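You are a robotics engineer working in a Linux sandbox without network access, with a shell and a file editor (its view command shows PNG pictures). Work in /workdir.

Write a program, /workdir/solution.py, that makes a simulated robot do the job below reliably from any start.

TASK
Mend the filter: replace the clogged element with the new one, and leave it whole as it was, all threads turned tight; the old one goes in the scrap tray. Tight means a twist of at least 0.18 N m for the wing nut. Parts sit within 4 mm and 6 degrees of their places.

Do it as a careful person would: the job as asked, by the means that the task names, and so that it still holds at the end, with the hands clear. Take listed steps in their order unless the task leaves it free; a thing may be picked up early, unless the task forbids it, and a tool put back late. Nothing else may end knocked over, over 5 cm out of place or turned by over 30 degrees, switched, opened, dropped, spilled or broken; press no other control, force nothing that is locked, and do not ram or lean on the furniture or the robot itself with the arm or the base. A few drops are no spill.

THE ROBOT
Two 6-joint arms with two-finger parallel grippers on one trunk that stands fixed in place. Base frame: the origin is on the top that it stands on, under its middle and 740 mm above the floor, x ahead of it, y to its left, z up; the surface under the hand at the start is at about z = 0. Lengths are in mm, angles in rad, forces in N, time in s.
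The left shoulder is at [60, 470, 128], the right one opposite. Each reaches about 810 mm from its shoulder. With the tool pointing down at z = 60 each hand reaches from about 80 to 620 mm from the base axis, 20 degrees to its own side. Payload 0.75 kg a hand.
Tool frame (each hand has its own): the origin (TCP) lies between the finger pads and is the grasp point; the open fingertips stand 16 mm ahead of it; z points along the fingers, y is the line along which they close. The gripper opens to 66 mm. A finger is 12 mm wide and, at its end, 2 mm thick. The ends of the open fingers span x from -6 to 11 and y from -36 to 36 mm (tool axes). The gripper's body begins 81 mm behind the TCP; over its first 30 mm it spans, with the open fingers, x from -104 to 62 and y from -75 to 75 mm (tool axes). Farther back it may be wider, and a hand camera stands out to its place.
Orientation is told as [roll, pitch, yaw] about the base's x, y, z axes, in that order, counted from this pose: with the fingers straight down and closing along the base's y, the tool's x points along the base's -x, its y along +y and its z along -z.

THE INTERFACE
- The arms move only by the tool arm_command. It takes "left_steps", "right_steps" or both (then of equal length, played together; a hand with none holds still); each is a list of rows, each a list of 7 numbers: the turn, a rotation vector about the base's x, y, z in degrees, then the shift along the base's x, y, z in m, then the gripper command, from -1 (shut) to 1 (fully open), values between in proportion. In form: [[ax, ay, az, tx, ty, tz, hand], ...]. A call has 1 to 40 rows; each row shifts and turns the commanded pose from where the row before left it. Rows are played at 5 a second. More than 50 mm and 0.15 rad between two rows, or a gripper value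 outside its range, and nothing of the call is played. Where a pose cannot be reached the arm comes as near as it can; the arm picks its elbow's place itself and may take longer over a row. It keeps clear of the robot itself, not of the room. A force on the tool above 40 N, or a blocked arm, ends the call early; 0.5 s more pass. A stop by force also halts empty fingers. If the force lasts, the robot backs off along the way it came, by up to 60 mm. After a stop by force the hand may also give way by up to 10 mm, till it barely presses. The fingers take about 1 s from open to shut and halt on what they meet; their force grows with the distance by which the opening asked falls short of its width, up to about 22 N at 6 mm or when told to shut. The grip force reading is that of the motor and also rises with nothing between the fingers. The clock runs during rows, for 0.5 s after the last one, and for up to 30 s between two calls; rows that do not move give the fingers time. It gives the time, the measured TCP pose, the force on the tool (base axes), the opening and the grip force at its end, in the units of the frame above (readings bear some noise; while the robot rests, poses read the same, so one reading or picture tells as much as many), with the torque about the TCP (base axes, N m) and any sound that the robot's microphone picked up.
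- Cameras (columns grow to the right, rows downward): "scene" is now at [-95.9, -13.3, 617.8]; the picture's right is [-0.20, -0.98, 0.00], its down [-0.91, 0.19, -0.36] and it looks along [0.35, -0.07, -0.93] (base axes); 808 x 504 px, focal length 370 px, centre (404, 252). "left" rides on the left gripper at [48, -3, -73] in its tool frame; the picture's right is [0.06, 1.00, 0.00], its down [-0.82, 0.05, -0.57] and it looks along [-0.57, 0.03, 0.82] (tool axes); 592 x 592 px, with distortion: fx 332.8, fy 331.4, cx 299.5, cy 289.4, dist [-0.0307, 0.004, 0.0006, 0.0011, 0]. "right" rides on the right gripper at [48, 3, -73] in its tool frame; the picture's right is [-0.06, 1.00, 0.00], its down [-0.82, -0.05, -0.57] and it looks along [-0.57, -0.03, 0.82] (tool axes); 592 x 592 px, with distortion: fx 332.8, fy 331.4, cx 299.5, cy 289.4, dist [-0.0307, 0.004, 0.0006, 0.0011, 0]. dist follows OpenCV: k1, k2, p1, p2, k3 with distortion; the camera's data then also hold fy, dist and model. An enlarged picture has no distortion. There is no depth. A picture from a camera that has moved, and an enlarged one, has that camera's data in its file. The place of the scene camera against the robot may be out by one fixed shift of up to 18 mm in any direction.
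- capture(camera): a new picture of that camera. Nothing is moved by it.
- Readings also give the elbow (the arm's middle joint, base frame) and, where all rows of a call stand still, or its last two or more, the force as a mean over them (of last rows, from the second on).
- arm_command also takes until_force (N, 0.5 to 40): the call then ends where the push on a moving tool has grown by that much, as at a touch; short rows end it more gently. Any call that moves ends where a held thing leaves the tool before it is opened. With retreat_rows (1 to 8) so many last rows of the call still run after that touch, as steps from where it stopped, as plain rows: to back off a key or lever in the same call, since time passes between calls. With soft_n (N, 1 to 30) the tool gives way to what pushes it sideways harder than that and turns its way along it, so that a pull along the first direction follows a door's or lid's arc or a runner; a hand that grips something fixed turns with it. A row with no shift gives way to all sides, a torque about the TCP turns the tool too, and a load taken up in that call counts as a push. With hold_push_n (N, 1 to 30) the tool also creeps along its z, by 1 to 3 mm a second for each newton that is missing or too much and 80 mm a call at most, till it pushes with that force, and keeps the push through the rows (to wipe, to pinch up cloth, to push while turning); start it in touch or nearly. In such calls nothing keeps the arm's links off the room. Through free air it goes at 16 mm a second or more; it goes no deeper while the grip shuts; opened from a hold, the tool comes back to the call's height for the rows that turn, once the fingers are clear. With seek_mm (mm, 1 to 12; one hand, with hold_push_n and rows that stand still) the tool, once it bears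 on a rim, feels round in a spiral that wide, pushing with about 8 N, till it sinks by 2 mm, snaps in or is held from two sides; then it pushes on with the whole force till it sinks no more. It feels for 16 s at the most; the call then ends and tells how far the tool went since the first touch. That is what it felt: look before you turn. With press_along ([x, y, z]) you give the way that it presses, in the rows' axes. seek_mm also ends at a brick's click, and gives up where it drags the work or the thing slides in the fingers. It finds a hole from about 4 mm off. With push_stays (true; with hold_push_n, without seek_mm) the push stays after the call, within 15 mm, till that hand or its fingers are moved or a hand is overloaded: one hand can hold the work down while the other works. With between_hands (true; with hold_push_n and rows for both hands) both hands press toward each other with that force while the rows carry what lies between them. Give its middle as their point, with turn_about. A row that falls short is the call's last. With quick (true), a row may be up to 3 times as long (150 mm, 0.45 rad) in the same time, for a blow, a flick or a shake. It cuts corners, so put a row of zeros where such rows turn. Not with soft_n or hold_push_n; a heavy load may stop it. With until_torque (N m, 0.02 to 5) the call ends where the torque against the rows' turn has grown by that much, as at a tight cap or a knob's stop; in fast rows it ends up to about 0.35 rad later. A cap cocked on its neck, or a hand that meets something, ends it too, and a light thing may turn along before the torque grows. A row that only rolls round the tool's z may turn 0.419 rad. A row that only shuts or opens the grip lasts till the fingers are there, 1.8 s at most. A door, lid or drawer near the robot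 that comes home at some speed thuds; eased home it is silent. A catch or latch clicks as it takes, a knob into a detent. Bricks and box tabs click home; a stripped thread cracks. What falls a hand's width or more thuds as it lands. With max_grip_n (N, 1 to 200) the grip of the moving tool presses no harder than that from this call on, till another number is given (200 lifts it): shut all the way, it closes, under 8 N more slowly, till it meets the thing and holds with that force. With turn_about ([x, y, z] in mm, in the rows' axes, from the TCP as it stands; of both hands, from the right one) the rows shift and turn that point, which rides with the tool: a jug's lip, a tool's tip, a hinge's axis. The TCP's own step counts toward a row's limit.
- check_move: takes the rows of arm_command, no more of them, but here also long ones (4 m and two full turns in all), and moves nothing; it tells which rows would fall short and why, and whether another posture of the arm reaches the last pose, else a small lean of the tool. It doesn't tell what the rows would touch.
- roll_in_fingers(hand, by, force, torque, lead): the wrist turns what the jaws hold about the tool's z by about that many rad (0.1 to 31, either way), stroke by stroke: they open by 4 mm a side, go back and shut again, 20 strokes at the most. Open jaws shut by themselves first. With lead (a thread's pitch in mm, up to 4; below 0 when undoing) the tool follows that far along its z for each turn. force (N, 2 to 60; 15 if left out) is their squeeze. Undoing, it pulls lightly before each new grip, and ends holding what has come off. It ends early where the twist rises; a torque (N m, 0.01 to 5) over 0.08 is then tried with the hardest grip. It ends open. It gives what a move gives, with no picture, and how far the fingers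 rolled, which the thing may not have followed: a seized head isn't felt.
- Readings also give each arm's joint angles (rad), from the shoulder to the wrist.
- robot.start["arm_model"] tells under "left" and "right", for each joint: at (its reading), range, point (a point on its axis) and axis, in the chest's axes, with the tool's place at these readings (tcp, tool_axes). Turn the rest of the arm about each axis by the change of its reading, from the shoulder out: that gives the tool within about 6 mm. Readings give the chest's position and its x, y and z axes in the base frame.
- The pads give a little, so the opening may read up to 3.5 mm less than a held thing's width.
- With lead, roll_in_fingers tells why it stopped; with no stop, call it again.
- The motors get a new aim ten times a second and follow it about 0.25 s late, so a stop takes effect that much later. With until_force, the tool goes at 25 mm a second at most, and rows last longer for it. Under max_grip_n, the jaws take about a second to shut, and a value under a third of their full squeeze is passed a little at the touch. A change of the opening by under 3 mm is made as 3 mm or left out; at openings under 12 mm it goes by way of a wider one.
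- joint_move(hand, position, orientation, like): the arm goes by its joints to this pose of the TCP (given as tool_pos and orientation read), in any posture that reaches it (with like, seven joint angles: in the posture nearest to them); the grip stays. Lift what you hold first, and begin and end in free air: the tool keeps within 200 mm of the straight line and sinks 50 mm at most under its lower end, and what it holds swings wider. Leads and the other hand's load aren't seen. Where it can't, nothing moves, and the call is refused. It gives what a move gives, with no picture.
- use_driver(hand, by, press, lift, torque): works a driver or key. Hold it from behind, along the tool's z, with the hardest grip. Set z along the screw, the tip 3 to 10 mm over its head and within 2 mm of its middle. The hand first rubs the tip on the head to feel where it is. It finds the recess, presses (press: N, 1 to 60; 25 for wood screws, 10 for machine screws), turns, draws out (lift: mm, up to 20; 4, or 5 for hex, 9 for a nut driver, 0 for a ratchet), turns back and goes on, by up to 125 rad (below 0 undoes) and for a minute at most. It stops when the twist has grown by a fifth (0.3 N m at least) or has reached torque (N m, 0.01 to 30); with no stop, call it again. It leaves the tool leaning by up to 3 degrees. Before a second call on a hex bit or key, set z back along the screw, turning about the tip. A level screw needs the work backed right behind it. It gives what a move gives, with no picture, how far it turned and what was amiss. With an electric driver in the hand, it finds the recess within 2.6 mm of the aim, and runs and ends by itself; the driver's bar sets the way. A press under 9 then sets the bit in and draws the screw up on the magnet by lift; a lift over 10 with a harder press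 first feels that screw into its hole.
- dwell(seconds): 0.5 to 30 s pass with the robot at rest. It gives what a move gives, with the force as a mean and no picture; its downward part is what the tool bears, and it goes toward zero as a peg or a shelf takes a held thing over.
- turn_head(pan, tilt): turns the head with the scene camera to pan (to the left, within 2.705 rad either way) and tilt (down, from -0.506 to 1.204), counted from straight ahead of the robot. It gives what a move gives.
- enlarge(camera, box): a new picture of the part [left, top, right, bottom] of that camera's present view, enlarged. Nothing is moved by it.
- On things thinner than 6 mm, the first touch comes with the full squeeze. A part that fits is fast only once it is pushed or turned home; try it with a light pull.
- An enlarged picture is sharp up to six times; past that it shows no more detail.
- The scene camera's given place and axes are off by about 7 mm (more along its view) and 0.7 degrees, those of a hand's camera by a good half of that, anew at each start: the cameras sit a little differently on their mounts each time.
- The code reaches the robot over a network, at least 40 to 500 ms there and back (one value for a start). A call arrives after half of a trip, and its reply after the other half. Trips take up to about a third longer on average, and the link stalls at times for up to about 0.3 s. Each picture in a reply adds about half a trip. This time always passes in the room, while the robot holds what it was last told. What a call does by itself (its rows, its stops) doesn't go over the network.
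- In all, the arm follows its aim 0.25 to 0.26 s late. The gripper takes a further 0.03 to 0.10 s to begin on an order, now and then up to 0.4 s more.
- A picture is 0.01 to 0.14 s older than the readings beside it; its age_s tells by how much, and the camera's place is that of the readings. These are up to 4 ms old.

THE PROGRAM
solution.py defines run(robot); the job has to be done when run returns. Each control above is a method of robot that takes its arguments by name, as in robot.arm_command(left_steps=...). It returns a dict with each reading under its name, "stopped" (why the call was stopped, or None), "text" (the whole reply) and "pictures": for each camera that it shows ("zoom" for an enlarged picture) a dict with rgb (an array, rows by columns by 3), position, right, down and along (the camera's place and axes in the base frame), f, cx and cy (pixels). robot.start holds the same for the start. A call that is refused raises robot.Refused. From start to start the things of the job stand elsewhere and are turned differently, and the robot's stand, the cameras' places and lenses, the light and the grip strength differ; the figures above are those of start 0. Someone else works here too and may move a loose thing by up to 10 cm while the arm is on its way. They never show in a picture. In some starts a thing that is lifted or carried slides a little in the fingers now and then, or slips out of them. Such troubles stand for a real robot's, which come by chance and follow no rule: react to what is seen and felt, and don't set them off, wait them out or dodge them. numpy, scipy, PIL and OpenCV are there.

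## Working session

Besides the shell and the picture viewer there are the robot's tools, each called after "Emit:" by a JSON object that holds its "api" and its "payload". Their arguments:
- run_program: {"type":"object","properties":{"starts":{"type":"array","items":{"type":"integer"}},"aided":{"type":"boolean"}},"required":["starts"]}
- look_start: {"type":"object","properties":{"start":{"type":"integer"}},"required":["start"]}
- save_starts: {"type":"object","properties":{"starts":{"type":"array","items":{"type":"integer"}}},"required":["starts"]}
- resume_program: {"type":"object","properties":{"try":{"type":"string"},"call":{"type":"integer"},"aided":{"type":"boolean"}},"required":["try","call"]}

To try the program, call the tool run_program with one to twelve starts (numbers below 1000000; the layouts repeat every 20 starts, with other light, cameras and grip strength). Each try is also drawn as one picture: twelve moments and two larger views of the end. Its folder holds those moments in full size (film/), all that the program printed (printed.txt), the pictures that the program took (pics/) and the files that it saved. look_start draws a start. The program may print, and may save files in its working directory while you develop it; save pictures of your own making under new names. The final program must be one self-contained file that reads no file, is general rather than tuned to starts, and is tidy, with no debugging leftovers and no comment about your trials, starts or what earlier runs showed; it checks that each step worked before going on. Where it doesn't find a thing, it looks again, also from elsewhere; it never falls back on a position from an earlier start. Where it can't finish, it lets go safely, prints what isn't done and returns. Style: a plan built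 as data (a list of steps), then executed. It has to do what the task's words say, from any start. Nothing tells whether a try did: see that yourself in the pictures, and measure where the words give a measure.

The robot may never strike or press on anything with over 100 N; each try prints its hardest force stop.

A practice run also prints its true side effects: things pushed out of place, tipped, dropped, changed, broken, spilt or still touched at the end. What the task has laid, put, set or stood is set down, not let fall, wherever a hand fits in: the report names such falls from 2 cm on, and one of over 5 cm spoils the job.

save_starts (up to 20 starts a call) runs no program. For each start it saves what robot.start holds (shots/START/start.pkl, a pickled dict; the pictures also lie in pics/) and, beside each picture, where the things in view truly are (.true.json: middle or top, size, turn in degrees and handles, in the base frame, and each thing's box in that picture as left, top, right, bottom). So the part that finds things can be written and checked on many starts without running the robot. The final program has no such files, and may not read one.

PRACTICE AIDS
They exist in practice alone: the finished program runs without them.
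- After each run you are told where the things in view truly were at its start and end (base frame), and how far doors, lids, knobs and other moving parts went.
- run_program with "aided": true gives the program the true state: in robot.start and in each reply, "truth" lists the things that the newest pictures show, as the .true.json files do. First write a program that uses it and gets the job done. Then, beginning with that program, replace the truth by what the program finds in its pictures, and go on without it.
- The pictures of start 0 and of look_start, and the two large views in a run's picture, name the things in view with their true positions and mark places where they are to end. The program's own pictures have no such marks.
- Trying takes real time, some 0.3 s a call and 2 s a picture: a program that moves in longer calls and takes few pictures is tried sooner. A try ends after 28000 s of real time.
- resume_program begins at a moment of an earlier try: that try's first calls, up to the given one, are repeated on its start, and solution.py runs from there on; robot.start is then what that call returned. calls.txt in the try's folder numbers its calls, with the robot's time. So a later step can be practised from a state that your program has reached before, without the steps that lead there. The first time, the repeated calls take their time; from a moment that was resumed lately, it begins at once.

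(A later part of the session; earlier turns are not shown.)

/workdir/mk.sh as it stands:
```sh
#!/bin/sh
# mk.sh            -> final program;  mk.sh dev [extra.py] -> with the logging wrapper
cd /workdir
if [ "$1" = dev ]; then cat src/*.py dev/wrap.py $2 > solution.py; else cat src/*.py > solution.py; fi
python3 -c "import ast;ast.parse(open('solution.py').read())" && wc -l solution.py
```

```bash
cd /workdir && cat src/60_bench.py
```

```text
# ---------------------------------------------------------------- the parts

YAWS = np.radians(np.arange(0, 360, 15))
SMALL_LEANS = (0, 7, 14)
ALL_LEANS = (0, -7, 7, -14, 14, -21, 21, -28, 28)
WIDE_LEANS = (0, -14, 14, -28, 28, -42, 42)
NUDGE, NUDGE_RUN_UP = 60.0, 15.0
TIP_FROM, TIP_TO = -44, 54
SHUT = 2.0
CAPSIZED = 127
SEAT_TOLERANCE = 3.5
BULGES = np.vstack([np.zeros(3), lathe((40, 0), (80, 0), (130, 0), sides=8), UP * 70, UP * 140])

Grip = namedtuple("Grip", "hand pose last_lean opening")


@dataclass(eq=False)
class Part:
    """A loose part of the filter.

    level counts the parts under it. top_grip (where it is width wide), side_grip (for when it has fallen over)
    and hollow (where its bore begins) are heights above its foot. loose_shape is how it looks on the table.
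    misses are places where a close look did not find it; retakes is how often to try for it after a fall into the tray.
    """
    name: str
    shape: list
    colour: str
    level: int
    seat: float
    radius: float
    height: float
    top_grip: float
    width: float
    side_grip: float
    hollow: float = 0.0
    rest_tilts: tuple = (0, 90)
    two_ended: bool = False
    winged: bool = False
    coiled: bool = False
    is_scrap: bool = False
    loose_shape: list = None
    place: str = None
    pose: Pose = None
    misses: list = field(default_factory=list)
    retakes: int = 0

    def __post_init__(self):
        self.loose_shape = self.loose_shape or self.shape

    @property
    def middle(self):
        return UP * self.height / 2

    @property
    def seated(self):
        return self.place == "filter" and abs(self.pose.p[2] - self.seat) < SEAT_TOLERANCE

    @property
    def fallen(self):
        return self.pose.tilt > 45

    @property
    def capsized(self):
        return self.pose.tilt > CAPSIZED

    @property
    def small(self):
        return self.height < 30

    @property
    def yaws(self):
        return YAWS[:12] if self.winged else YAWS[:1]

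    @property
    def envelope(self):
        return lathe((self.radius, 0), (self.radius, self.height), sides=12)

    def grip_point(self, pose):
        return pose(UP * (self.top_grip if pose.tilt < 45 else self.side_grip if pose.tilt < CAPSIZED else -2))

    def forget(self):
        self.place = self.pose = None

    def showing(self, foot):
        """Its shape without what is down in the filter's bowl, with its foot at a height."""
        sunk = BOWL_RIM - foot if self.radius < BOWL_RADIUS else 0.0
        return [replace(solid, points=np.maximum(solid.points, [-np.inf, -np.inf, sunk])) for solid in self.shape]

    def underside(self, pose):
        """The place under its middle, as low as its lowest point."""
        return np.r_[pose(self.middle)[:2], pose(all_points(self.shape))[:, 2].min()]

    def resting(self, place, yaw, tilt):
        """Its pose on a place, with its top tipped towards yaw."""
        pose = Pose(rot(UP * yaw) @ rot([0, np.radians(tilt), 0]))
        return pose.shifted(place - self.underside(pose))

    def rests(self, place):
        """Its poses on a place, in one group for each way of resting."""
        return [[self.resting(place, yaw, tilt) for yaw in (YAWS if tilt % 180 else self.yaws)] for tilt in self.rest_tilts]

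    def come_to_rest(self, pose, floor):
        """The pose at rest on a floor that is nearest to a pose."""
        if self.two_ended and pose.tilt > CAPSIZED:
            pose = pose @ Pose(FINGERS_DOWN, UP * self.height)
        rest = self.resting(UP * floor, pose.yaw, min(self.rest_tilts, key=lambda tilt: abs(tilt - pose.tilt)))
        return rest.shifted((self.grip_point(pose) - self.grip_point(rest)) * LEVEL)

    def opening_for(self, pose):
        return min(FULL_OPENING, 2 * self.radius + 16) if pose.tilt > 45 else FULL_OPENING

    def fills(self, opening):
        """Whether fingers that have shut to an opening hold it and nothing else."""
        return -4 < opening - self.width < 2.5 if not self.fallen or self.level == 0 else opening > SHUT

    def tool_poses(self, pose, lean):
        """The poses of the tool that grip it; a nut yet to be put down may get any yaw."""
        point = self.grip_point(pose)
        if pose.tilt < 45:
            yaws = pose.yaw + np.radians([-90, 90]) if self.winged and pose is self.pose else YAWS
            return [tool_pose(point + UP * 0.12 * abs(lean), yaw, lean) for yaw in yaws]
        if pose.tilt > CAPSIZED:
            tools = [tool_pose(point, pose.yaw + yaw, lean) for yaw in YAWS]
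            return [tool.shifted(tool.R[:, 1] * side * (self.radius - 2.5)) for tool in tools for side in (-1, 1)
                    if abs(tool.R[:, 1] @ pose.z) < 0.05 and tool.z @ pose.z > 0.7]
        if lean == TIP_FROM:
            turns = (0, 180) if self.two_ended else (0,)
        else:
            turns = range(0, 360, 90 if self.small else 180)
        tools = [tool_pose(point, pose.yaw + np.radians(turn), lean) for turn in turns]
        sunk = max(0.0, self.underside(pose)[2] + TIP_ROOM - tools[0](FINGERTIPS)[:, 2].min())
        return [tool.shifted(tool.z * sunk / tool.z[2]) for tool in tools]

    def pushing_poses(self, yaw):
        """The poses of the tool from which the tips of shut fingers run up to push it towards yaw."""
        way, points, foot = rot(UP * yaw)[:, 0], self.pose(all_points(self.shape)), self.underside(self.pose)
        tip = foot + UP * 9 - way * (((foot - points) @ way).max() + NUDGE_RUN_UP)
        tools = [tool_pose(np.zeros(3), yaw + turn, lean) for turn in YAWS[::6] for lean in WIDE_LEANS]
        tools, body = [tool.shifted(tip - tool(FINGERTIPS).mean(axis=0)) for tool in tools], Solid(points)
        return [tool for tool in tools if body.distance(tool(hand_points(0))).min() > NUDGE_RUN_UP - 9]


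def job_parts():
    """From the bottom of the filter up."""
    element = dict(level=0, seat=40, radius=27.5, height=66, top_grip=62, width=55.2, side_grip=33, two_ended=True)
    return {part.name: part for part in (
        Part("clogged element", element_shape("black", "brown", "black"), "grime", is_scrap=True,
             loose_shape=element_shape("grime", "grime", "black"), **element),
        Part("new element", element_shape("yellow", "cream", "bore"), "yellow", **element),
        Part("spring", spring_shape(), "steel", level=1, seat=106, radius=14, height=16,
             top_grip=18.5, width=27.6, side_grip=8, two_ended=True, coiled=True, loose_shape=spring_shape(1)),
        Part("cover", cover_shape(), "blue", level=2, seat=76, radius=39, height=68,
             top_grip=70, width=33.2, side_grip=64, hollow=50, rest_tilts=(0, 90, 135, 180)),
        Part("wing nut", nut_shape(), "brass", level=3, seat=144, radius=22, height=24,
             top_grip=18.5, width=17.2, side_grip=16, rest_tilts=(0, 90, 119), winged=True))}


# ---------------------------------------------------------------- the bench

class Bench:
    """What stands where, as last seen, and the ways to get at it."""

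    def __init__(self, link, hands):
        self.link, self.hands, self.parts = link, hands, job_parts()
        self.filter = self.tray = self.leaflet = self.overview = None
        self.head, self.scene_shift, self.gains = None, np.zeros(3), (1.0, 1.0, 1.0)
        self.bad_spots, self.failed_grips = [], []

    # -------- what is where

    def parts_on(self, *places, without=None):
        return [part for part in self.parts.values() if part.place in places and part is not without]

    def seat_of(self, part):
        return self.filter.shifted(UP * part.seat)

    def goal_of(self, part):
        return self.tray.shifted(UP * TRAY_FLOOR) if part.is_scrap else self.seat_of(part)

    def is_on_stud(self, place):
        return apart(place, self.filter.p) < 20

    def note(self, part, pose):
        """Takes note that a part rests at about a pose."""
        middle = pose(part.middle)
        if self.is_on_stud(middle):
            part.place, part.pose = "filter", standing(self.filter.p + UP * pose.p[2], pose.yaw)
        elif np.all(np.abs(self.tray.inv(middle)[:2]) < (66, 71)):
            part.place, part.pose = "tray", part.come_to_rest(pose, TRAY_FLOOR)
        else:
            on_plate = np.all(np.abs(self.filter.inv(middle)[:2]) < (54, 74))
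            part.place, part.pose = "table", part.come_to_rest(pose, PLATE_TOP * on_plate)

    def is_open(self, point, doubt):
        """Whether a loose thing can be at about a point, as that is neither in the filter nor behind the leaflet."""
        if self.filter is not None and min(apart(point, self.filter.p) - 45, room_among(BASE, self.filter.inv(point))) < -doubt:
            return False
        return self.leaflet is None or BEHIND_LEAFLET.distance(self.leaflet.inv(point)) > -doubt

    def credit(self, part, view, pose, share):
        """The share of a part's fit on the table, with what else speaks for and against it."""
        if part.coiled and abs(pose.z[2]) < 0.7:
            share = 0.5 * share + 0.6 * coils_shown(view, pose)
        return share * self.is_open(pose(part.middle), 3) * ramp(abs(part.underside(pose)[2] - 3), 38, 16)

    def filter_shape(self, without=None):
        """The base with what sits on it; only the base and a seated cover are sure enough to measure by."""
        solids, top = list(BASE), BOWL_RIM
        for part in self.parts_on("filter", without=without):
            weight = 0.5 * (part.name == "cover" and part.seated)
            solids += placed(part.showing(part.pose.p[2]), self.filter.inv @ part.pose, weight)
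            top = part.pose.p[2] + part.height
        return solids + stud_shape(top)

    def with_filter(self, part, pose):
        """Three bodies: the filter, a part on its stud, and the stud's end."""
        return [(self.filter_shape(without=part), self.filter), (part.showing(pose.p[2]), pose),
                (stud_shape(pose.p[2] + part.height), self.filter)]

    def among_others(self, view, shape, pose):
        """A body with those that may hide it, from far to near, and its number."""
        bodies = [(part.loose_shape, part.pose) for part in self.parts_on("table") if part.loose_shape is not shape]
        bodies.append((shape, pose))
        if self.filter is not None:
            bodies.append((self.filter_shape(), self.filter))
        bodies.sort(key=lambda body: -apart(body[1].p, view.camera.p))
        return bodies, [solids is shape for solids, _ in bodies].index(True)

    def look_alikes(self, colour):
        """The known bodies that a search for a colour could take for a part."""
        bodies = [(part.shape, part.pose) for part in self.parts_on("table", "tray")]
        if self.filter is not None:
            bodies += [(self.filter_shape()[colour != "grime":], self.filter), (MAST_FOOT, standing(self.hands[0].offset))]
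        return bodies + ([(LEAFLET, self.leaflet)] if colour == "steel" and self.leaflet is not None else [])

    # -------- searching; a camera is a function that gives a view, or with a box an enlarged one

    def turn_head(self, pan, tilt):
        if self.head != (pan, tilt):
            self.link.call("turn_head", pan=pan, tilt=tilt)
            self.head = (pan, tilt)

    def scene_view(self, box=None):
        view = View(self.link.picture("scene", box), self.gains)
        view.camera, self.gains = view.camera.shifted(self.scene_shift), view.gains
        return view

    def search_table(self, camera, shape, colour, rests, marked=None, beyond=-np.inf, credit=None):
        """Yields (pose, share) for each place where a shape may be, in one of its groups of rest poses."""
        points, wide = all_points(shape), camera()
        middle, slack = points.mean(axis=0) * UP, [20, 20, 15 if self.filter is None else 4, 0.7, 0.7, 10]
        places = likely_places(wide, marked or shape, colour, self.look_alikes(colour))
        for place in [place for place in places if place[0] > beyond and self.is_open(place + middle, 12)][:5]:
            view = camera(box_around(wide, points + place, 24, 0.2))
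            bodies, own = self.among_others(view, shape, standing(place))
            finds = [locate(view, bodies, own, [rest.shifted(place) for rest in group], 35, slack, middle) for group in rests]
            pose, share = best_of((pose, credit(view, pose, share) if credit else share) for pose, share in finds)
            bodies[own] = (shape, pose)
            yield pose, share * ramp(open_share(view, bodies, own), 0.15, 0.5)

    def search_stud(self, camera, part):
        """Looks whether a part sits on the stud. Returns its pose there and its share."""
        view = camera(box_around(camera(), self.filter(all_points(BASE + stud_shape(0))), 24, 0.2))
        bodies = self.with_filter(part, self.seat_of(part))
        base = locate(view, bodies, 0, [self.filter], 20, [8, 8, 4, 0.7, 0.7, 2], UP * 70)[0]
        starts = [standing(self.seat_of(part).p + UP * rise, yaw) for yaw in part.yaws for rise in (0, 8)[:1 + part.winged]]
        return locate(view.taken_from(self.filter @ base.inv @ view.camera), bodies, 1, starts, 3,
                      [0.7, 0.7, 3, 1, 1, 15], part.middle)

    def search_part(self, camera, part):
        if len(self.parts_on("filter")) == part.level:
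            yield self.search_stud(camera, part)
        for pose, share in self.search_table(camera, part.loose_shape, part.colour, part.rests(np.zeros(3)),
                                             credit=partial(self.credit, part)):
            yield pose, share * 0.8 ** sum(apart(pose(part.middle), miss) < 30 for miss in part.misses)

    # -------- planning

    def tall_obstacles(self, hand):
        clouds = [MAST + hand.offset, ARM_FOOT + hand.shoulder * LEVEL + hand.offset]
        return [Solid(cloud) for cloud in clouds + ([] if self.leaflet is None else [self.leaflet(LEAFLET_FRAME)])]

    def obstacles(self, hand, part, at_stud=False):
        """Envelopes of all that a hand has to keep clear of while it deals with a part."""
        clouds = [self.filter(cloud) for cloud in FILTER_ENVELOPES] + [self.tray(wall) for wall in TRAY_WALLS]
        clouds += [other.pose(other.envelope) for other in self.parts_on("table", "tray", "filter", without=part)
                   if not (at_stud and other.place == "filter")]
        return [Solid(cloud) for cloud in clouds] + self.tall_obstacles(hand)

    def crossing(self, hand, goal):
        """Postures that take a hand to a pose, over the filter and what is on the table and around what is taller."""
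        shares, obstacles, ways = np.linspace(0, 1, 13)[:, None], self.tall_obstacles(hand), []
        blends = hand.joints + shares * (hand.posture(hand.as_read(goal))[0] - hand.joints)
        turns = [hand.forward(blend)[0].R for blend in blends]
        for bulge in BULGES:
            places = hand.pose.p + shares * (goal.p - hand.pose.p) + np.sin(np.pi * shares) * bulge
            points = np.array([hand.outline(Pose(turn, place)) for turn, place in zip(turns, places)])
            lack = (np.where(apart(points, self.filter.p) < 90, STUD_TOP + 20, 90) - points[..., 2]).max(axis=1)
            rises = maximum_filter1d(lack + places[:, 2], 3).clip(places[:, 2])[:, None] * UP - places * UP
            room = room_among(obstacles, points + rises[:, None]).min(axis=1)
            ways.append((np.linalg.norm(bulge) + np.sum(np.maximum(0, 25 - room) ** 2), places + rises))
            if ways[0][0] == 0:
                break
        for _, places in sorted(ways, key=lambda way: way[0]):
            with suppress(Trouble):
                return [hand.joints_for(Pose(turn, place - hand.offset), blend)
                        for turn, place, blend in zip(turns, places, blends)] + [blends[-1]]
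        raise Trouble("the arm does not reach so far")

    def handiest(self, hand, part, poses, opening=FULL_OPENING):
        """Of poses of the tool at one place, the one with most room for hand and arm: (cost, pose), or None."""
        if not poses or hand.reach_to(poses[0].p) > 580 + 4 * (180 - poses[0].tilt):
            return None
        failed = [grip.pose for grip in self.failed_grips if grip.hand is hand and apart(grip.pose.p, poses[0].p) < 30]
        if len(failed) > 2:
            return None
        at_stud = self.is_on_stud(poses[0].p)
        lift = UP * (STUD_TOP + 14 - part.seat if at_stud else 80)
        obstacles, best = self.obstacles(hand, part, at_stud), (np.inf, None)
        for pose in poses:
            points = hand.outline(pose, loaded=False, opening=opening)
            if not at_stud:
                points = np.vstack([points, pose(block([2], np.linspace(-opening / 2, opening / 2, 13), [16]))])
            room = room_among(obstacles, points)
            cost = max(0.0, 30 - room[pose.inv(points)[:, 2] < -20].min()) ** 2 / 15
            cost += 50 * (part.place != "hand" and abs(pose.R[:, 1] @ part.pose.z) > 0.7)
            cost += 25 * sum(abs(wrap(tried.yaw - pose.yaw)) < 0.6 for tried in failed)
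            if room.min() < 2 or points[:, 2].min() < 2 or cost >= best[0]:
                continue
            for goal in (pose.shifted(lift), pose):
                joints, reached = hand.posture(hand.as_read(goal))
                cost += abs(joints[5]) + 30 * max(0.0, 0.8 - joints[2]) if reached else np.inf
            if cost < best[0]:
                best = (cost, pose)
        return best if best[1] else None

    def route(self, part, start, end, leans):
        """The handiest grip on a part at one pose that also serves at another, if one is given; or None."""
        best, opening = (np.inf, None), part.opening_for(start)
        for lean in leans:
            for hand in self.hands:
                if 2 * abs(lean) < best[0]:
                    there = self.handiest(hand, part, part.tool_poses(end, lean)) if end else (0.0, None)
                    here = there and self.handiest(hand, part, part.tool_poses(start, lean), opening)
                    if here and 2 * abs(lean) + here[0] + there[0] < best[0]:
                        best = (2 * abs(lean) + here[0] + there[0], Grip(hand, here[1], lean, opening))
        return best[1]

    def any_grip(self, part):
        return self.route(part, part.pose, None, ALL_LEANS + WIDE_LEANS[-2:])

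    def way_out(self, part):
        """Where shut fingers begin the push that gets a part out of a tight spot best, and the push; or twice None."""
        points, best = part.pose(all_points(part.shape)), (np.inf, None, None)
        for hand in self.hands:
            obstacles = self.obstacles(hand, part)
            for yaw in YAWS:
                shifts = np.outer(np.linspace(0, NUDGE + NUDGE_RUN_UP, 5), rot(UP * yaw)[:, 0])[:, None]
                rooms = room_among(obstacles, points + shifts).min(axis=1)
                cost = 4 * max(0.0, 70 - room_among(obstacles, part.pose(part.middle) + shifts[-1, 0]))
                if rooms.min() > min(rooms[0], 0) - 2 and cost < best[0]:
                    start = self.handiest(hand, part, [pose for pose in part.pushing_poses(yaw) if room_among(
                        obstacles, hand.outline(pose, opening=0) + shifts).min() > 2], opening=0)
                    if start and cost + start[0] < best[0]:
                        best = (cost + start[0], Grip(hand, start[1], 0, 0), shifts[-1, 0])
        return best[1:]

    def way_on(self, part, pose):
        """The grip that takes a standing part to its goal, or tips a fallen one up or a capsized one on its side."""
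        if pose.tilt < 45:
            return self.route(part, pose, self.goal_of(part), ALL_LEANS if part.is_scrap else SMALL_LEANS)
        lean = TIP_FROM if pose.tilt < CAPSIZED else TIP_TO + 90 - pose.tilt
        grip = self.route(part, pose, None, [lean])
        return grip and grip._replace(last_lean=min(TIP_TO, lean + pose.tilt))

    def free_spots(self, hand):
        """Yields bare places on the table for the part that a hand holds, the handiest first."""
        part, goal = hand.held, self.goal_of(hand.held).p
        spots = block(np.arange(-80, 520, 20), np.arange(-440, 441, 20), [0])
        room = room_among(self.obstacles(hand, part), spots + UP * 5) - part.radius
        pixels = self.overview.project(spots[:, None] + lathe((part.radius + 25, 0), (part.radius, 0), (8, 0), sides=16))
        free = np.all(self.overview.shows(pixels) & (shade(self.overview.sample(pixels), "green") > 0.3), axis=1)
        free &= (room > 35) & (hand.reach_to(spots) > 220) & (apart(spots, hand.offset) > 120)
        for place in self.bad_spots + [part.pose(part.middle)]:
            free &= apart(spots, place) > 80
        cost = apart(spots, self.filter.p) + 3 * np.maximum(0, 70 - room)
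        for user in {hand, hand if hand.reach_to(goal) < 560 else min(self.hands, key=lambda other: other.reach_to(goal))}:
            cost += np.maximum(0, user.reach_to(spots) - 380) ** 2 / 100
        while free.any():
            spot = spots[free][np.argmin(cost[free])]
            free &= apart(spots, spot) > 45
            yield spot

    def landing(self, hand, onward):
        """A free spot for the held part, with a way on from it if so asked, and the tool's pose there; or None."""
        part = hand.held

        def rest_after(pose):
            return part.come_to_rest(pose @ hand.in_hand, 0.0)

        for spot in self.free_spots(hand):
            poses = [hand.laying(spot, yaw) for yaw in YAWS]
            if onward and rest_after(poses[0]).tilt > 45:
                poses = [pose for pose in poses if self.way_on(part, rest_after(pose))]
            best = self.handiest(hand, part, poses)
            if best and (not onward or best[0] < 20 and self.way_on(part, rest_after(best[1]))):
                return spot, best[1]
        return None
```

```bash
cd /workdir && cat src/70_job.py src/90_main.py
```

```text
# ---------------------------------------------------------------- the job

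HEAD_POSES = ((0.0, 1.0), (-0.55, 1.1), (0.55, 1.1), (-1.5, 1.05), (1.5, 1.05))
FIXTURE_YAWS = np.radians(np.arange(-90, 90, 15))
THREAD_LENGTH = 8.0
TIGHT = 0.18
FIRM = 2 * TIGHT
MOST_STROKES = 30


class Job:
    def __init__(self, robot):
        self.link = Link(robot)
        self.hands = [Hand(self.link, side) for side in ("right", "left")]
        self.bench = Bench(self.link, self.hands)

    # -------- getting about

    def cross(self, hand, goal):
        """Takes a hand up, over whatever stands between, and down to a pose."""
        hand.resting = False
        stopped = hand.through(self.bench.crossing(hand, goal))
        self.feel_grip(hand)
        if stopped and np.linalg.norm(hand.pose.p - goal.p) > 25:
            raise Trouble("the hand met something on its way")
        hand.make_command_known()

    def rest(self, hand):
        if not hand.resting:
            pose = tool_pose(hand.shoulder * [1, 0.92, 0] + [150, 0, 350] + hand.offset, hand.inwards * np.pi / 4)
            if self.bench.filter is None:
                hand.jump(hand.posture(pose)[0])
            else:
                self.cross(hand, pose)
            hand.resting = True

    def travel(self, hand, goal):
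        for other in self.hands:
            if other is not hand:
                self.rest(other)
        self.cross(hand, goal)

    def let_go(self, hand, opening=FULL_OPENING):
        """Opens the fingers and draws them back, clear of what they held."""
        hand.set_opening(opening)
        hand.held = None
        hand.go(hand.pose.shifted(hand.pose.z * -38), step=10, free=False)
        hand.make_command_known()
        if opening < FULL_OPENING:
            hand.set_opening(FULL_OPENING)

    # -------- looking

    def head_cameras(self):
        """Yields the head's camera from one head pose after another, with the hands out of its sight."""
        self.stand_clear()
        for pan, tilt in HEAD_POSES:
            self.bench.turn_head(pan, tilt)
            yield self.bench.scene_view

    def all_cameras(self):
        """After the head's camera, yields that of each hand from above the filter, looking this way and that."""
        yield from self.head_cameras()
        centre = self.bench.filter.p
        for hand in sorted(self.hands, key=lambda hand: hand.reach_to(centre)):
            place = hand.shoulder * LEVEL + unit((centre - hand.shoulder) * LEVEL) * min(hand.reach_to(centre) - 60, 420)
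            for turn in (0.0, 1.3, 2.6, -1.3, -2.6):
                self.travel(hand, tool_pose(place + UP * 290, hand.bearing(centre) + turn))
                yield hand.view

    def find_fixture(self, shape, colour, yaws, **options):
        """Searches the table for something that is no part of the job's. Returns its pose, or None."""
        rests = [[standing(np.zeros(3), yaw) for yaw in yaws]]
        pose, share = best_of((found for camera in self.head_cameras()
                               for found in self.bench.search_table(camera, shape, colour, rests, **options)), GOOD_SHARE)
        return pose if share > GOOD_SHARE else None

    def find_tray(self):
        found = self.find_fixture(TRAY, "red", FIXTURE_YAWS)
        if found is None:
            raise Trouble("the scrap tray is not to be seen")
        self.bench.tray = standing(found.p * LEVEL, found.yaw)

    def find(self, part):
        """Searches for a part whose place is not known."""
        if part.place is None:
            pose, share = best_of((found for camera in self.all_cameras()
                                   for found in self.bench.search_part(camera, part)), SURE_SHARE)
            if share < FAIR_SHARE:
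                part.misses = []
                raise Trouble(f"the {part.name} is not to be seen")
            self.bench.note(part, pose)

    def pin(self, hand, doubt, part=None):
        """Corrects a hand's pose by how its camera sees the filter's base. Returns the picture."""
        bench = self.bench
        doubt = doubt if hand.knows_filter else 45
        points = np.vstack([bench.filter(all_points(BASE)), bench.filter.p + UP * (STUD_TOP + 10)])
        view = hand.look(np.vstack([points, hand.load(hand.held.envelope)]) if hand.held else points, doubt)
        bodies = bench.with_filter(part, part.pose) if part else [(bench.filter_shape(), bench.filter)]
        found, share = locate(view, bodies + hand.bodies, 0, [bench.filter], doubt, [15, 15, 15, 4, 4, 4], UP * 70)
        if share < FAIR_SHARE:
            hand.knows_filter = False
            raise Trouble("the filter is not seen from the hand")
        hand.correct(bench.filter @ found.inv)
        for other in self.hands:
            if not other.knows_filter:
                other.offset = hand.offset.copy()
        hand.knows_filter = True
        return view.taken_from(hand.pose @ hand.lens)

    def sight(self, hand, part, doubt):
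        """Looks where a part is, which is within doubt mm of where it was."""
        bench, in_filter = self.bench, part.place == "filter"
        if in_filter:
            view = self.pin(hand, doubt, part)
            starts = [standing(part.pose.p, yaw) for yaw in part.yaws]
            found, share = locate(view, bench.with_filter(part, part.pose) + hand.bodies, 1, starts, 3,
                                  [0.7, 0.7, 4, 1, 1, 15], part.middle)
        else:
            view = hand.look(part.pose(part.envelope), doubt + 6)
            bodies, own = bench.among_others(view, part.loose_shape, part.pose)
            finds = (locate(view, bodies + hand.bodies, own, group, doubt, [15, 15, 8, 3, 3, 15], part.middle)
                     for group in [[part.pose]] + (part.rests(part.underside(part.pose)) if doubt > 10 else []))
            found, share = best_of(((pose, bench.credit(part, view, pose, share)) for pose, share in finds), SURE_SHARE)
        if share < (0.35 if in_filter else FAIR_SHARE):
            part.misses.append(part.pose(part.middle))
            part.forget()
            raise Trouble(f"the {part.name} is not where it was")
        bench.note(part, found)
        if not in_filter:
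            rise, ray = (part.grip_point(part.pose) - part.grip_point(found))[2], part.grip_point(found) - view.camera.p
            bench.note(part, found.shifted(ray / ray[2] * (rise if part.fallen else hand.trim_height(rise))))

    def feel_grip(self, hand):
        """Makes sure that the fingers still hold their part."""
        part = hand.held
        if part and hand.opening < SHUT:
            hand.held, part.retakes = None, 4
            part.forget()
            raise Trouble(f"the {part.name} has slipped out of the fingers")

    def check_grip(self, hand, view=None):
        self.feel_grip(hand)
        hand.see_load(view or hand.look(hand.load(hand.held.envelope), 10))

    def is_bare(self, hand, spot):
        ring = spot + lathe(*[(radius, 0) for radius in np.arange(5, hand.held.radius + 20, 6)], sides=24)
        view = hand.look(np.vstack([ring, hand.load(hand.held.envelope)]), 8)
        self.check_grip(hand, view)
        pixels = view.project(ring)
        pixels = pixels[view.shows(pixels)]
        pixels = pixels[~covered(view, hand.bodies, 15)[tuple(pixels.astype(int).T[::-1])]]
        return len(pixels) < 10 or np.mean(shade(view.sample(pixels[None]), "green") > 0.2) > 0.9

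    # -------- taking

    def approach(self, part, grip):
        """Brings the fingers down around a part, or behind it if they are to be shut."""
        if grip is None:
            self.bench.failed_grips.clear()
            part.forget()
            raise Trouble(f"the {part.name} is out of reach")
        hand, planned, point = grip.hand, part.pose, part.grip_point(part.pose)
        top = planned(all_points(part.shape))[:, 2].max() - grip.pose.p[2]
        above = (STUD_TOP - grip.pose.p[2] if part.place == "filter" else top) + (55 if hand.knows_filter else 70)
        back = grip.pose.z * LEVEL * (-1.5 if grip.pose.R[2, 0] < 0 else 0)
        self.bench.failed_grips.append(grip)
        self.travel(hand, grip.pose.shifted((UP + back) * above))
        hand.find_lens()
        stages = [(top + 26, 30, (2.0, 4.0)), (0, 10, (1.0, 1.5)), (0, 6, (1.0, 1.5))]
        for rise, doubt, near in stages if grip.opening else stages[:2]:
            self.sight(hand, part, doubt)
            shift, alike = part.grip_point(part.pose) - point, planned.z @ part.pose.z
            turn = wrap(part.pose.yaw - planned.yaw, np.pi) if part.winged or abs(planned.z[2]) < 0.9 else 0.0
            if part.place != "filter" and (np.linalg.norm(shift) > 30 or abs(turn) > 0.5
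                                           or (abs(alike) if part.two_ended else alike) < 0.85):
                raise Trouble(f"the {part.name} lies otherwise than thought")
            goal = grip.pose.turned(rot(UP * turn), point).shifted(shift + UP * rise)
            if rise == 0 and hand.opening > grip.opening + 3:
                hand.set_opening(grip.opening)
            if rise == 0 and hand.pose.p[2] > goal.p[2] + 12 and not hand.ease_to(goal, stride=9):
                raise Trouble(f"the fingers do not get down beside the {part.name}")
            hand.settle(goal, *near, step=10)
        self.bench.failed_grips.clear()
        return hand

    def pinch(self, hand, part):
        hand.set_opening(0)
        if not part.fills(hand.opening):
            raise Trouble(f"the fingers did not shut on the {part.name}")

    def lift(self, hand, part, gripped_at, last_lean):
        rise = STUD_TOP + 12 - part.pose.p[2] if part.place == "filter" else 30
        hand.hold(part, gripped_at, last_lean)
        hand.go(gripped_at.shifted(UP * rise), step=7, free=False)
        self.check_grip(hand)

    def take(self, part, grip):
        hand = self.approach(part, grip)
        if part.fallen and part.small:
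            hand.go(hand.pose.shifted(-UP * 4), step=2, free=False)
        self.pinch(hand, part)
        self.lift(hand, part, hand.pose, grip.last_lean)
        return hand

    def nudge(self, part):
        """Pushes a part out of a tight spot, and looks where it has got to."""
        start, push = self.bench.way_out(part)
        hand = self.approach(part, start)
        part.forget()
        hand.go(hand.pose.shifted(push), step=5, free=False, until_force=20)
        self.let_go(hand, 0)
        self.find(part)

    def pick_up(self, part):
        """Takes a part so that it can go to its goal; if need be, first frees it, stands it up or passes it on."""
        for _ in range(8):
            grip = self.bench.way_on(part, part.pose)
            if grip and not part.fallen:
                return self.take(part, grip)
            grip = grip or self.bench.any_grip(part)
            if grip:
                self.set_aside(self.take(part, grip))
            else:
                self.nudge(part)
        raise Trouble(f"the {part.name} cannot be brought to its place")

    # -------- putting

    def hover_over_goal(self, hand, height):
        """Carries the held part to so many mm above its goal."""
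        part = hand.held
        best = self.bench.handiest(hand, part, part.tool_poses(self.bench.goal_of(part), hand.lean))
        if best is None:
            raise Trouble(f"there is no room to put the {part.name} down")
        self.travel(hand, best[1].shifted(UP * height))

    def set_down(self, hand, spot):
        part, pose = hand.held, hand.laying(spot, hand.pose.yaw)
        hand.settle(pose.shifted(UP * 14), 4, 4, step=15)
        touched = any(hand.touch_down(pose.shifted(-UP * depth)) for depth in (14, 28, 42))
        self.feel_grip(hand)
        if not touched or hand.pose.p[2] > pose.p[2] + 12:
            raise Trouble(f"the {part.name} did not come down on its place")
        self.bench.note(part, hand.load)
        self.let_go(hand)
        if hand.lean in ALL_LEANS:
            self.sight(hand, part, 12)

    def set_aside(self, hand):
        """Puts the held part on a bare spot of the table, if possible one from which it can go on."""
        for _ in range(4):
            landing = self.bench.landing(hand, onward=True) or self.bench.landing(hand, onward=False)
            if landing is None:
                break
            spot, pose = landing
            self.bench.bad_spots.append(spot)
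            self.travel(hand, pose.shifted(UP * 80))
            if self.is_bare(hand, spot):
                self.set_down(hand, spot)
                self.bench.bad_spots.pop()
                return
        raise Trouble(f"there is no free place for the {hand.held.name}")

    def line_up(self, hand, height):
        """Holds the part upright on the stud's axis, with its foot at a height."""
        place = self.bench.filter.p + UP * height
        for _ in range(5):
            self.check_grip(hand, self.pin(hand, 12))
            load = hand.load
            if apart(load(UP * hand.held.hollow), place) < 0.6 and abs(load.p[2] - height) < 2.5 and load.tilt < 1.5:
                return
            hand.settle(hand.holding_at(place), 0.5, 2.0, step=8)

    def slide_on(self, hand):
        """Lowers the held part over the stud until it stands on its seat, or the nut on its thread."""
        part = hand.held
        seat = self.bench.seat_of(part).p + UP * THREAD_LENGTH * part.winged
        self.hover_over_goal(hand, STUD_TOP + 20 - part.seat)
        for height in sorted({STUD_TOP + 6, STUD_TOP + 6 - part.hollow}, reverse=True):
            self.line_up(hand, height)
        for _ in range(3):
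            hand.ease_to(hand.holding_at(seat - UP * 4))
            self.feel_grip(hand)
            if hand.load.p[2] < seat[2] + 3:
                return self.bench.note(part, standing(seat, hand.load.yaw))
            hand.send([], still=3, hold_push_n=8, seek_mm=3, press_along=[0, 0, -1])
        raise Trouble(f"the {part.name} does not go down over the stud")

    # -------- turning the nut

    def reach_for_nut(self, nut):
        return self.approach(nut, self.bench.route(nut, nut.pose, None, [0]))

    def grip_hub(self, hand, nut, way):
        """Rolls the open fingers to where a half turn that way begins, and shuts them between the wings."""
        middle = -way * hand.roll_sign * np.pi / 2
        for _ in range(3):
            self.sight(hand, nut, 6)
            square = wrap(nut.pose.yaw + np.pi / 2 - hand.pose.yaw, np.pi) * hand.roll_sign + hand.joints[5]
            by = (middle + wrap(square - middle + 0.15 * np.sign(middle), np.pi) - 0.15 * np.sign(middle)
                  - hand.joints[5]) * hand.roll_sign
            if abs(by) < 0.3:
                break
            hand.roll(by)
        hand.settle(tool_pose(nut.grip_point(nut.pose), hand.pose.yaw + by), 1.2, 1.5, step=6)
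        self.pinch(hand, nut)
        hand.relax()

    def roll_back(self, hand, way):
        hand.set_opening(FULL_OPENING)
        hand.make_command_known()
        hand.roll(-way * np.pi)

    def twist_home(self, hand, friction):
        """Turns the gripped nut on in small steps until it is firm; tells whether it is."""
        for _ in range(24):
            if hand.twist - friction > FIRM or -hand.joints[5] * hand.roll_sign > ROLL_LIMIT - 0.03:
                break
            hand.turn_on(-0.05)
        return hand.twist - friction > FIRM

    # -------- the steps of the plan

    def ready_cameras(self):
        for hand in self.hands:
            self.rest(hand)
            for _ in range(3):
                hand.find_lens()
                if hand.lens_share > SURE_SHARE:
                    break
                hand.roll(hand.inwards * 0.7)

    def survey(self):
        bench, cover = self.bench, self.bench.parts["cover"]
        self.stand_clear()
        bench.filter = bench.leaflet = None
        for part in bench.parts.values():
            part.forget()
        cover_on = placed(cover.shape, standing(UP * cover.seat))
        found = self.find_fixture(BASE + cover_on, "blue", FIXTURE_YAWS, marked=cover_on)
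        if found is None:
            raise Trouble("the filter is not to be seen")
        bench.scene_shift = bench.scene_shift - UP * found.p[2]
        bench.filter = standing(found.p * LEVEL, found.yaw)
        for name in ("clogged element", "spring", "cover", "wing nut"):
            bench.note(bench.parts[name], bench.seat_of(bench.parts[name]))
        bench.overview = next(self.head_cameras())()
        bench.leaflet = self.find_fixture(LEAFLET, "paper", np.radians(np.arange(-40, 41, 10)), beyond=found.p[0])
        self.find_tray()
        self.find(bench.parts["new element"])

    def unscrew(self, nut):
        """Turns the nut until it rises no more and follows a light pull, then puts it aside."""
        self.find(nut)
        if nut.place != "filter":
            return
        hand, heights = self.reach_for_nut(nut), []
        for _ in range(MOST_STROKES):
            self.grip_hub(hand, nut, 1)
            heights.append(nut.pose.p[2] - nut.seat)
            if len(heights) > 3 and heights[-1] > THREAD_LENGTH / 2 and heights[-1] - heights[-4] < 0.9:
                gripped_at = hand.pose
                if hand.ease_to(gripped_at.shifted(UP * 11)):
                    self.lift(hand, nut, gripped_at, 0)
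                    return self.set_aside(hand)
                hand.relax()
            hand.roll(np.pi)
            self.roll_back(hand, 1)
        raise Trouble("the wing nut does not come free")

    def take_off(self, part):
        self.find(part)
        if part.place == "filter":
            self.set_aside(self.take(part, self.bench.any_grip(part)))

    def scrap(self, part):
        bench = self.bench
        self.find_tray()
        self.find(part)
        part.retakes -= 1
        if part.place == "tray" and (part.retakes < 0 or not bench.any_grip(part)):
            return
        hand = self.pick_up(part)
        self.hover_over_goal(hand, 80)
        view = hand.look(bench.tray(all_points(TRAY)), 80)
        self.check_grip(hand, view)
        found, share = locate(view, [(TRAY, bench.tray)] + hand.bodies, 0, [bench.tray], 80, [20, 20, 8, 2, 2, 15], UP * 30)
        if share < 0.4:
            raise Trouble("the scrap tray is not where it was")
        bench.tray = standing(found.p * LEVEL, found.yaw)
        hand.settle(hand.holding_at(bench.tray.p + UP * 60), 4, 8)
        self.set_down(hand, bench.goal_of(part).p)
        if part.place != "tray":
            raise Trouble(f"the {part.name} is not in the scrap tray")

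    def fit(self, part):
        self.find(part)
        if part.place != "filter":
            hand = self.pick_up(part)
            self.slide_on(hand)
            self.let_go(hand)
            self.sight(hand, part, 8)
        if not part.seated and not part.winged:
            self.take_off(part)
            raise Trouble(f"the {part.name} was not down on its seat")

    def tighten(self, nut):
        self.fit(nut)
        hand, free_twists = self.reach_for_nut(nut), [0.15]
        for _ in range(MOST_STROKES):
            self.grip_hub(hand, nut, -1)
            if not hand.roll(-np.pi, rate=0.15, until_torque=TIGHT):
                free_twists.append(hand.twist)
            elif self.twist_home(hand, np.median(free_twists)) and abs(hand.opening - nut.width) < 6:
                break
            self.roll_back(hand, -1)
        else:
            raise Trouble("the wing nut does not get tight")
        self.let_go(hand)
        self.sight(hand, nut, 8)
        if not nut.seated:
            raise Trouble("the wing nut is stuck above its seat")

    def stand_clear(self):
        for hand in self.hands:
            self.rest(hand)

    # -------- when something has gone wrong

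    def make_safe(self):
        """Puts what is held on the table, and opens the fingers."""
        for hand in self.hands:
            if hand.held:
                self.set_aside(hand)
            elif hand.opening < FULL_OPENING - 2:
                self.let_go(hand, hand.opening + 12)

    def let_go_where_it_is(self):
        """Lowers what is still held onto whatever is under it."""
        for hand in self.hands:
            if hand.held:
                hand.touch_down(hand.pose.shifted(-UP * (hand.held.underside(hand.load)[2] + 10)))
                self.let_go(hand)


# ---------------------------------------------------------------- the plan

ATTEMPTS = 10
PLAN = [
    ("get the hands' cameras ready", Job.ready_cameras, []),
    ("look over the bench", Job.survey, []),
    ("unscrew the wing nut", Job.unscrew, ["wing nut"]),
    ("take the cover off", Job.take_off, ["cover"]),
    ("take the spring off", Job.take_off, ["spring"]),
    ("put the clogged element in the scrap tray", Job.scrap, ["clogged element"]),
    ("fit the new element", Job.fit, ["new element"]),
    ("put the spring back", Job.fit, ["spring"]),
    ("put the cover back", Job.fit, ["cover"]),
    ("put the wing nut on", Job.fit, ["wing nut"]),
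    ("tighten the wing nut", Job.tighten, ["wing nut"]),
    ("take the hands clear", Job.stand_clear, []),
]


def carry_out(job, action, names, first=Job.make_safe):
    """Tries a step until it has worked; tells whether it has."""
    for _ in range(ATTEMPTS):
        try:
            first(job)
            action(job, *(job.bench.parts[name] for name in names))
            return True
        except Trouble as trouble:
            print(f"  {trouble}")
    return False


def run(robot):
    job = Job(robot)
    for number, (title, action, names) in enumerate(PLAN):
        print(title)
        if not carry_out(job, action, names):
            print("Not done: " + "; ".join(title for title, _, _ in PLAN[number:]))
            if not carry_out(job, Job.stand_clear, []):
                carry_out(job, Job.stand_clear, [], first=Job.let_go_where_it_is)
            return
    print("Done: the filter is mended.")
```

```bash
cd /workdir && sh mk.sh dev && cat dev/wrap.py && cat /tmp/ed.py && cat tools/tr.sh
```

```text
1912 solution.py


# ================= DEV WRAPPER
import pickle as _pk, sys as _sys, os as _os, time as _time, traceback as _tb, copy as _copy
np.set_printoptions(precision=1, suppress=True, linewidth=200)
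exec(open('/workdir/dev/util.py').read())
np.set_printoptions(precision=1, suppress=True, linewidth=200)
import builtins as _bi
_TF = []
def print(*a, **k):
    if not _TF: _TF.append(open('trace.txt', 'w'))
    _bi.print(*a, file=_TF[0], flush=True)
    t = str(a[0]) if a else ''
    if t.startswith(('END', 'Not done', 'Traceback', '!', 'Done')) or (t.startswith('  ') and not t.startswith('    ')): _bi.print(f'[{_D.n}]', *a)
class _D: n = 0; log = []; job = None; k = 0; fits = []; t = 0; truth = {}
class _Robot:
    def __init__(s, r): s.r = r; s.start = r.start; s.Refused = r.Refused
    def __getattr__(s, name):
        def f(**k):
            _D.n += 1
            r = getattr(s.r, name)(**k)
            _D.t = r.get('t', _D.t)
            rec = {a: b for a, b in r.items() if a != 'pictures'}
            rec.update(n=_D.n, name=name, args=k); _D.log.append(rec)
            for t in r.get('truth') or []:
                if 'centre' in t: _D.truth[t['name']] = (_D.n, t)
            if r.get('stopped') or 'seek_mm' in k or 'out of reach' in r.get('text', ''):
                h = 'left' if 'left_steps' in k or k.get('hand') == 'left' else 'right'
                print(f'    [{_D.n}] STOP', r.get('stopped'), '|', [l for l in r['text'].split('\n') if not l.startswith(('t:', 'left', 'right', 'chest', 'head', 'stopped'))], r.get(h + '_tool_pos'), r.get(h + '_contact_force'), r.get(h + '_moment'))
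            return r
        return f
_locate = locate
_TN = {'wing nut': 'wing nut', 'cover': 'filter cover', 'spring': 'hold-down spring', 'new element': 'new element', 'clogged element': 'clogged element'}
def _truth(name):
    n, t = _D.truth.get(_TN.get(name, name), (None, None))
    return '' if t is None else f"TRUE[{n}] {t['centre'][:2]} z{t['foot_top_z']} yaw{t['yaw']} tilt{t['tilt']}"
def locate(view, bodies, own, starts, doubt, slack, pivot):
    t0 = _time.time()
    pose, share = _locate(view, bodies, own, starts, doubt, slack, pivot)
    fr = _sys._getframe(1)
    while fr.f_code.co_name in ('<genexpr>', 'best_of'): fr = fr.f_back
    who = fr.f_code.co_name; part = fr.f_locals.get('part') or (fr.f_locals['self'].held if who == 'see_load' else None)
    part = part or next((p for p in _D.job.bench.parts.values() if p.loose_shape is bodies[own][0]), None)
    name = part.name if part is not None and who != 'pin' else ''
    d = pose(pivot) - starts[0](pivot)
    print(f'    [{_D.n}] {_D.t:.0f}s {who} {name} share {share:.2f} moved {d} at {pose.p} tilt {np.degrees(pose.z[:2]) if pose.tilt < 30 or pose.tilt > 150 else round(pose.tilt)} yaw {np.degrees(pose.yaw):.0f}', _truth(name), f'({_time.time()-t0:.1f}s)')
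    B = list(bodies); B[own] = (B[own][0], pose); _D.k += 1
    _os.makedirs('dbg', exist_ok=True)
    im = overlay(view, B, [own]); cv2.putText(im, f'{_D.n} {who} {name} {share:.2f}', (3, 18), 0, 0.6, (255, 255, 0), 2)
    cv2.imwrite(f'dbg/{_D.n:04d}_{_D.k:03d}_{who}.jpg', im[..., ::-1], [1, 88])
    _D.fits.append(dict(n=_D.n, who=who, name=name, cam=(view.camera.R, view.camera.p), gains=view.gains, own=own, doubt=doubt, slack=slack, pivot=pivot,
        starts=[(s.R, s.p) for s in starts], pose=(pose.R, pose.p), share=share,
        bodies=[([(s.points.astype(np.float32), s.colour, s.weight, s.facing) for s in S], (P.R, P.p)) for S, P in bodies]))
    return pose, share
def _trace(cls, name, after=None):
    f = getattr(cls, name)
    def g(self, *a, **k):
        r = f(self, *a, **k)
        if after: after(self, a, k, r)
        return r
    setattr(cls, name, g)
def _show(h, what):
    print(f'    [{_D.n}] {_D.t:.0f}s {what} {h.side[0]} at {h.pose.p} yaw {np.degrees(h.pose.yaw):.0f} J6 {h.joints[5]:.2f} o {h.opening} F {h.reading("contact_force")} M {h.reading("moment").tolist()}',
          f'load {h.load.p} {np.degrees(h.load.z[:2])}' if h.held else '', 'off', h.offset, 'sag', (h.sag * 1000).round().astype(int))
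_trace(Hand, 'settle', lambda s, a, k, r: _show(s, f'settle miss {s.pose.p - a[0].p}'))
_trace(Hand, 'touch_down', lambda s, a, k, r: _show(s, f'touch_down {r}'))
_trace(Hand, 'ease_to', lambda s, a, k, r: _show(s, f'ease_to {r} miss {s.pose.p - a[0].p}'))
_trace(Hand, 'set_opening', lambda s, a, k, r: _show(s, f'opening'))
_trace(Job, 'cross', lambda s, a, k, r: _show(a[0], f'cross miss {a[0].pose.p - a[1].p}'))
_trace(Hand, 'roll', lambda s, a, k, r: _show(s, f'roll {a[0]:.1f} {r}'))
_trace(Hand, 'turn_on', lambda s, a, k, r: print(f'    [{_D.n}] turn_on J6 {s.joints[5]:.3f} M {s.twist} o {s.opening}'))
_trace(Job, 'twist_home', lambda s, a, k, r: print(f'! twist_home {r} M {a[0].twist} friction {a[1]:.2f}'))
_trace(Bench, 'route', lambda s, a, k, r: a[1] is a[0].pose and print('    route', a[0].name, a[1].p, f'tilt {a[1].tilt:.0f} yaw {np.degrees(a[1].yaw):.0f}', a[2] and a[2].p, r and (r.hand.side, r.last_lean, round(np.degrees(r.pose.yaw)))))
_trace(Bench, 'landing', lambda s, a, k, r: print('    landing', k, r and (r[0], a[0].lean, round(np.degrees(r[1].yaw)))))
_trace(Bench, 'way_out', lambda s, a, k, r: print('! way_out', a[0].name, a[0].pose(a[0].middle), r[0] and (r[0].hand.side, r[0].pose.p, round(180 - r[0].pose.tilt), round(np.degrees(r[0].pose.yaw))), r[1]))
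_init = Job.__init__
def _i(self, robot): _init(self, robot); _D.job = self
Job.__init__ = _i
_carry = carry_out
def _snap(job):
    H = [{k: v for k, v in h.__dict__.items() if k in ('lens', 'lens_share', 'gains', 'skew', 'offset', 'trim', 'in_hand', 'gripped', 'lean', 'knows_filter', 'resting', 'sag', 'command', 'command_known', 'grip')} for h in job.hands]
    enc = lambda v: ('POSE', v.R, v.p) if isinstance(v, Pose) else v
    return dict(hands=[{k: _copy.deepcopy(enc(v)) for k, v in h.items()} for h in H], held=[h.held and h.held.name for h in job.hands],
        bench={k: _copy.deepcopy(enc(v)) for k, v in job.bench.__dict__.items() if k in ('filter', 'tray', 'leaflet', 'head', 'scene_shift', 'gains', 'bad_spots')},
        parts={n: {k: _copy.deepcopy(enc(v)) for k, v in p.__dict__.items() if k in ('place', 'pose')} for n, p in job.bench.parts.items()},
        state={k: v for k, v in job.link.state.items() if k != 'pictures'})
_D.snaps = {}
def carry_out(job, action, names, **kw):
    k = [i for i, s in enumerate(PLAN) if s[1] is action and s[2] == names][0]
    print(f'=== STEP {k} at call {_D.n}, t={_D.t}'); _D.snaps[k] = (_D.n, _snap(job))
    return _carry(job, action, names, **kw)
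def restore(robot, run_name, step):
    """A job in the state that an earlier run had before a step."""
    S = _pk.load(open(f'/workdir/runs/{run_name}/snaps.pkl', 'rb')); n, s = S['snaps'][step]; _D.n = n
    start = dict(s['state']); start['pictures'] = S['pictures']; start.update({k: v for k, v in robot.start.items() if k != 'pictures'})
    robot.start = start
    job = Job(robot); dec = lambda v: Pose(v[1], v[2]) if isinstance(v, tuple) and len(v) == 3 and isinstance(v[0], str) else v
    for h, d, held in zip(job.hands, s['hands'], s['held']):
        h.__dict__.update({k: dec(v) for k, v in d.items()}); h.held = held and job.bench.parts[held]
    job.bench.__dict__.update({k: dec(v) for k, v in s['bench'].items()})
    for n, d in s['parts'].items(): job.bench.parts[n].__dict__.update({k: dec(v) for k, v in d.items()})
    for p in job.bench.parts.values():
        if p.pose is None: p.place = None
    if S['overview']:
        v = View.__new__(View); v.__dict__.update(S['overview']); v.rgb = v.rgb.astype(np.float32); v.camera = Pose(*v.camera); job.bench.overview = v
    return job
_run = run
def run(robot):
    r = _Robot(robot); t0 = _time.time(); c0 = _time.process_time()
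    try: (dev_run if 'dev_run' in globals() else _run)(r)
    except Exception: print(_tb.format_exc())
    finally:
        print(f'END calls {_D.n} sim {_D.t} real {_time.time()-t0:.0f} cpu {_time.process_time()-c0:.0f}')
        _pk.dump(_D.log, open('log.pkl', 'wb')); _pk.dump(_D.fits, open('fits.pkl', 'wb'))
        ov = _D.job and _D.job.bench.overview
        _D.job and _D.snaps.setdefault('end', (_D.n, _snap(_D.job)))
        _pk.dump(dict(snaps=_D.snaps, pictures=r.start.get('pictures'), overview=ov and {**ov.__dict__, 'rgb': ov.rgb.astype(np.float16), 'camera': (ov.camera.R, ov.camera.p)}), open('snaps.pkl', 'wb'))
def sub(f, a, b, n=1):
    p='/workdir/src/'+f; s=open(p).read()
    assert s.count(a)==n, (f, s.count(a), a)
    open(p,'w').write(s.replace(a,b))
#!/bin/sh
# tr.sh run from to [grep -v pattern]
awk -v a=$2 -v b=$3 '{ if (match($0,/\[[0-9]+\]/)) n=substr($0,RSTART+1,RLENGTH-2)+0; if (n>=a && n<=b) print }' /workdir/runs/$1/trace.txt | grep -v "${4:-zzzz}" | sed -e 's/ sag \[.*//' -e 's/ (0\.[0-9]s)//' -e 's/  */ /g' -e "s/the force on the tool changed by as much as was asked; the commanded pose now lies on the row's line, as far along as the tool got/UF/" -e 's/stopped in //' | cut -c1-${W:-210}
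```

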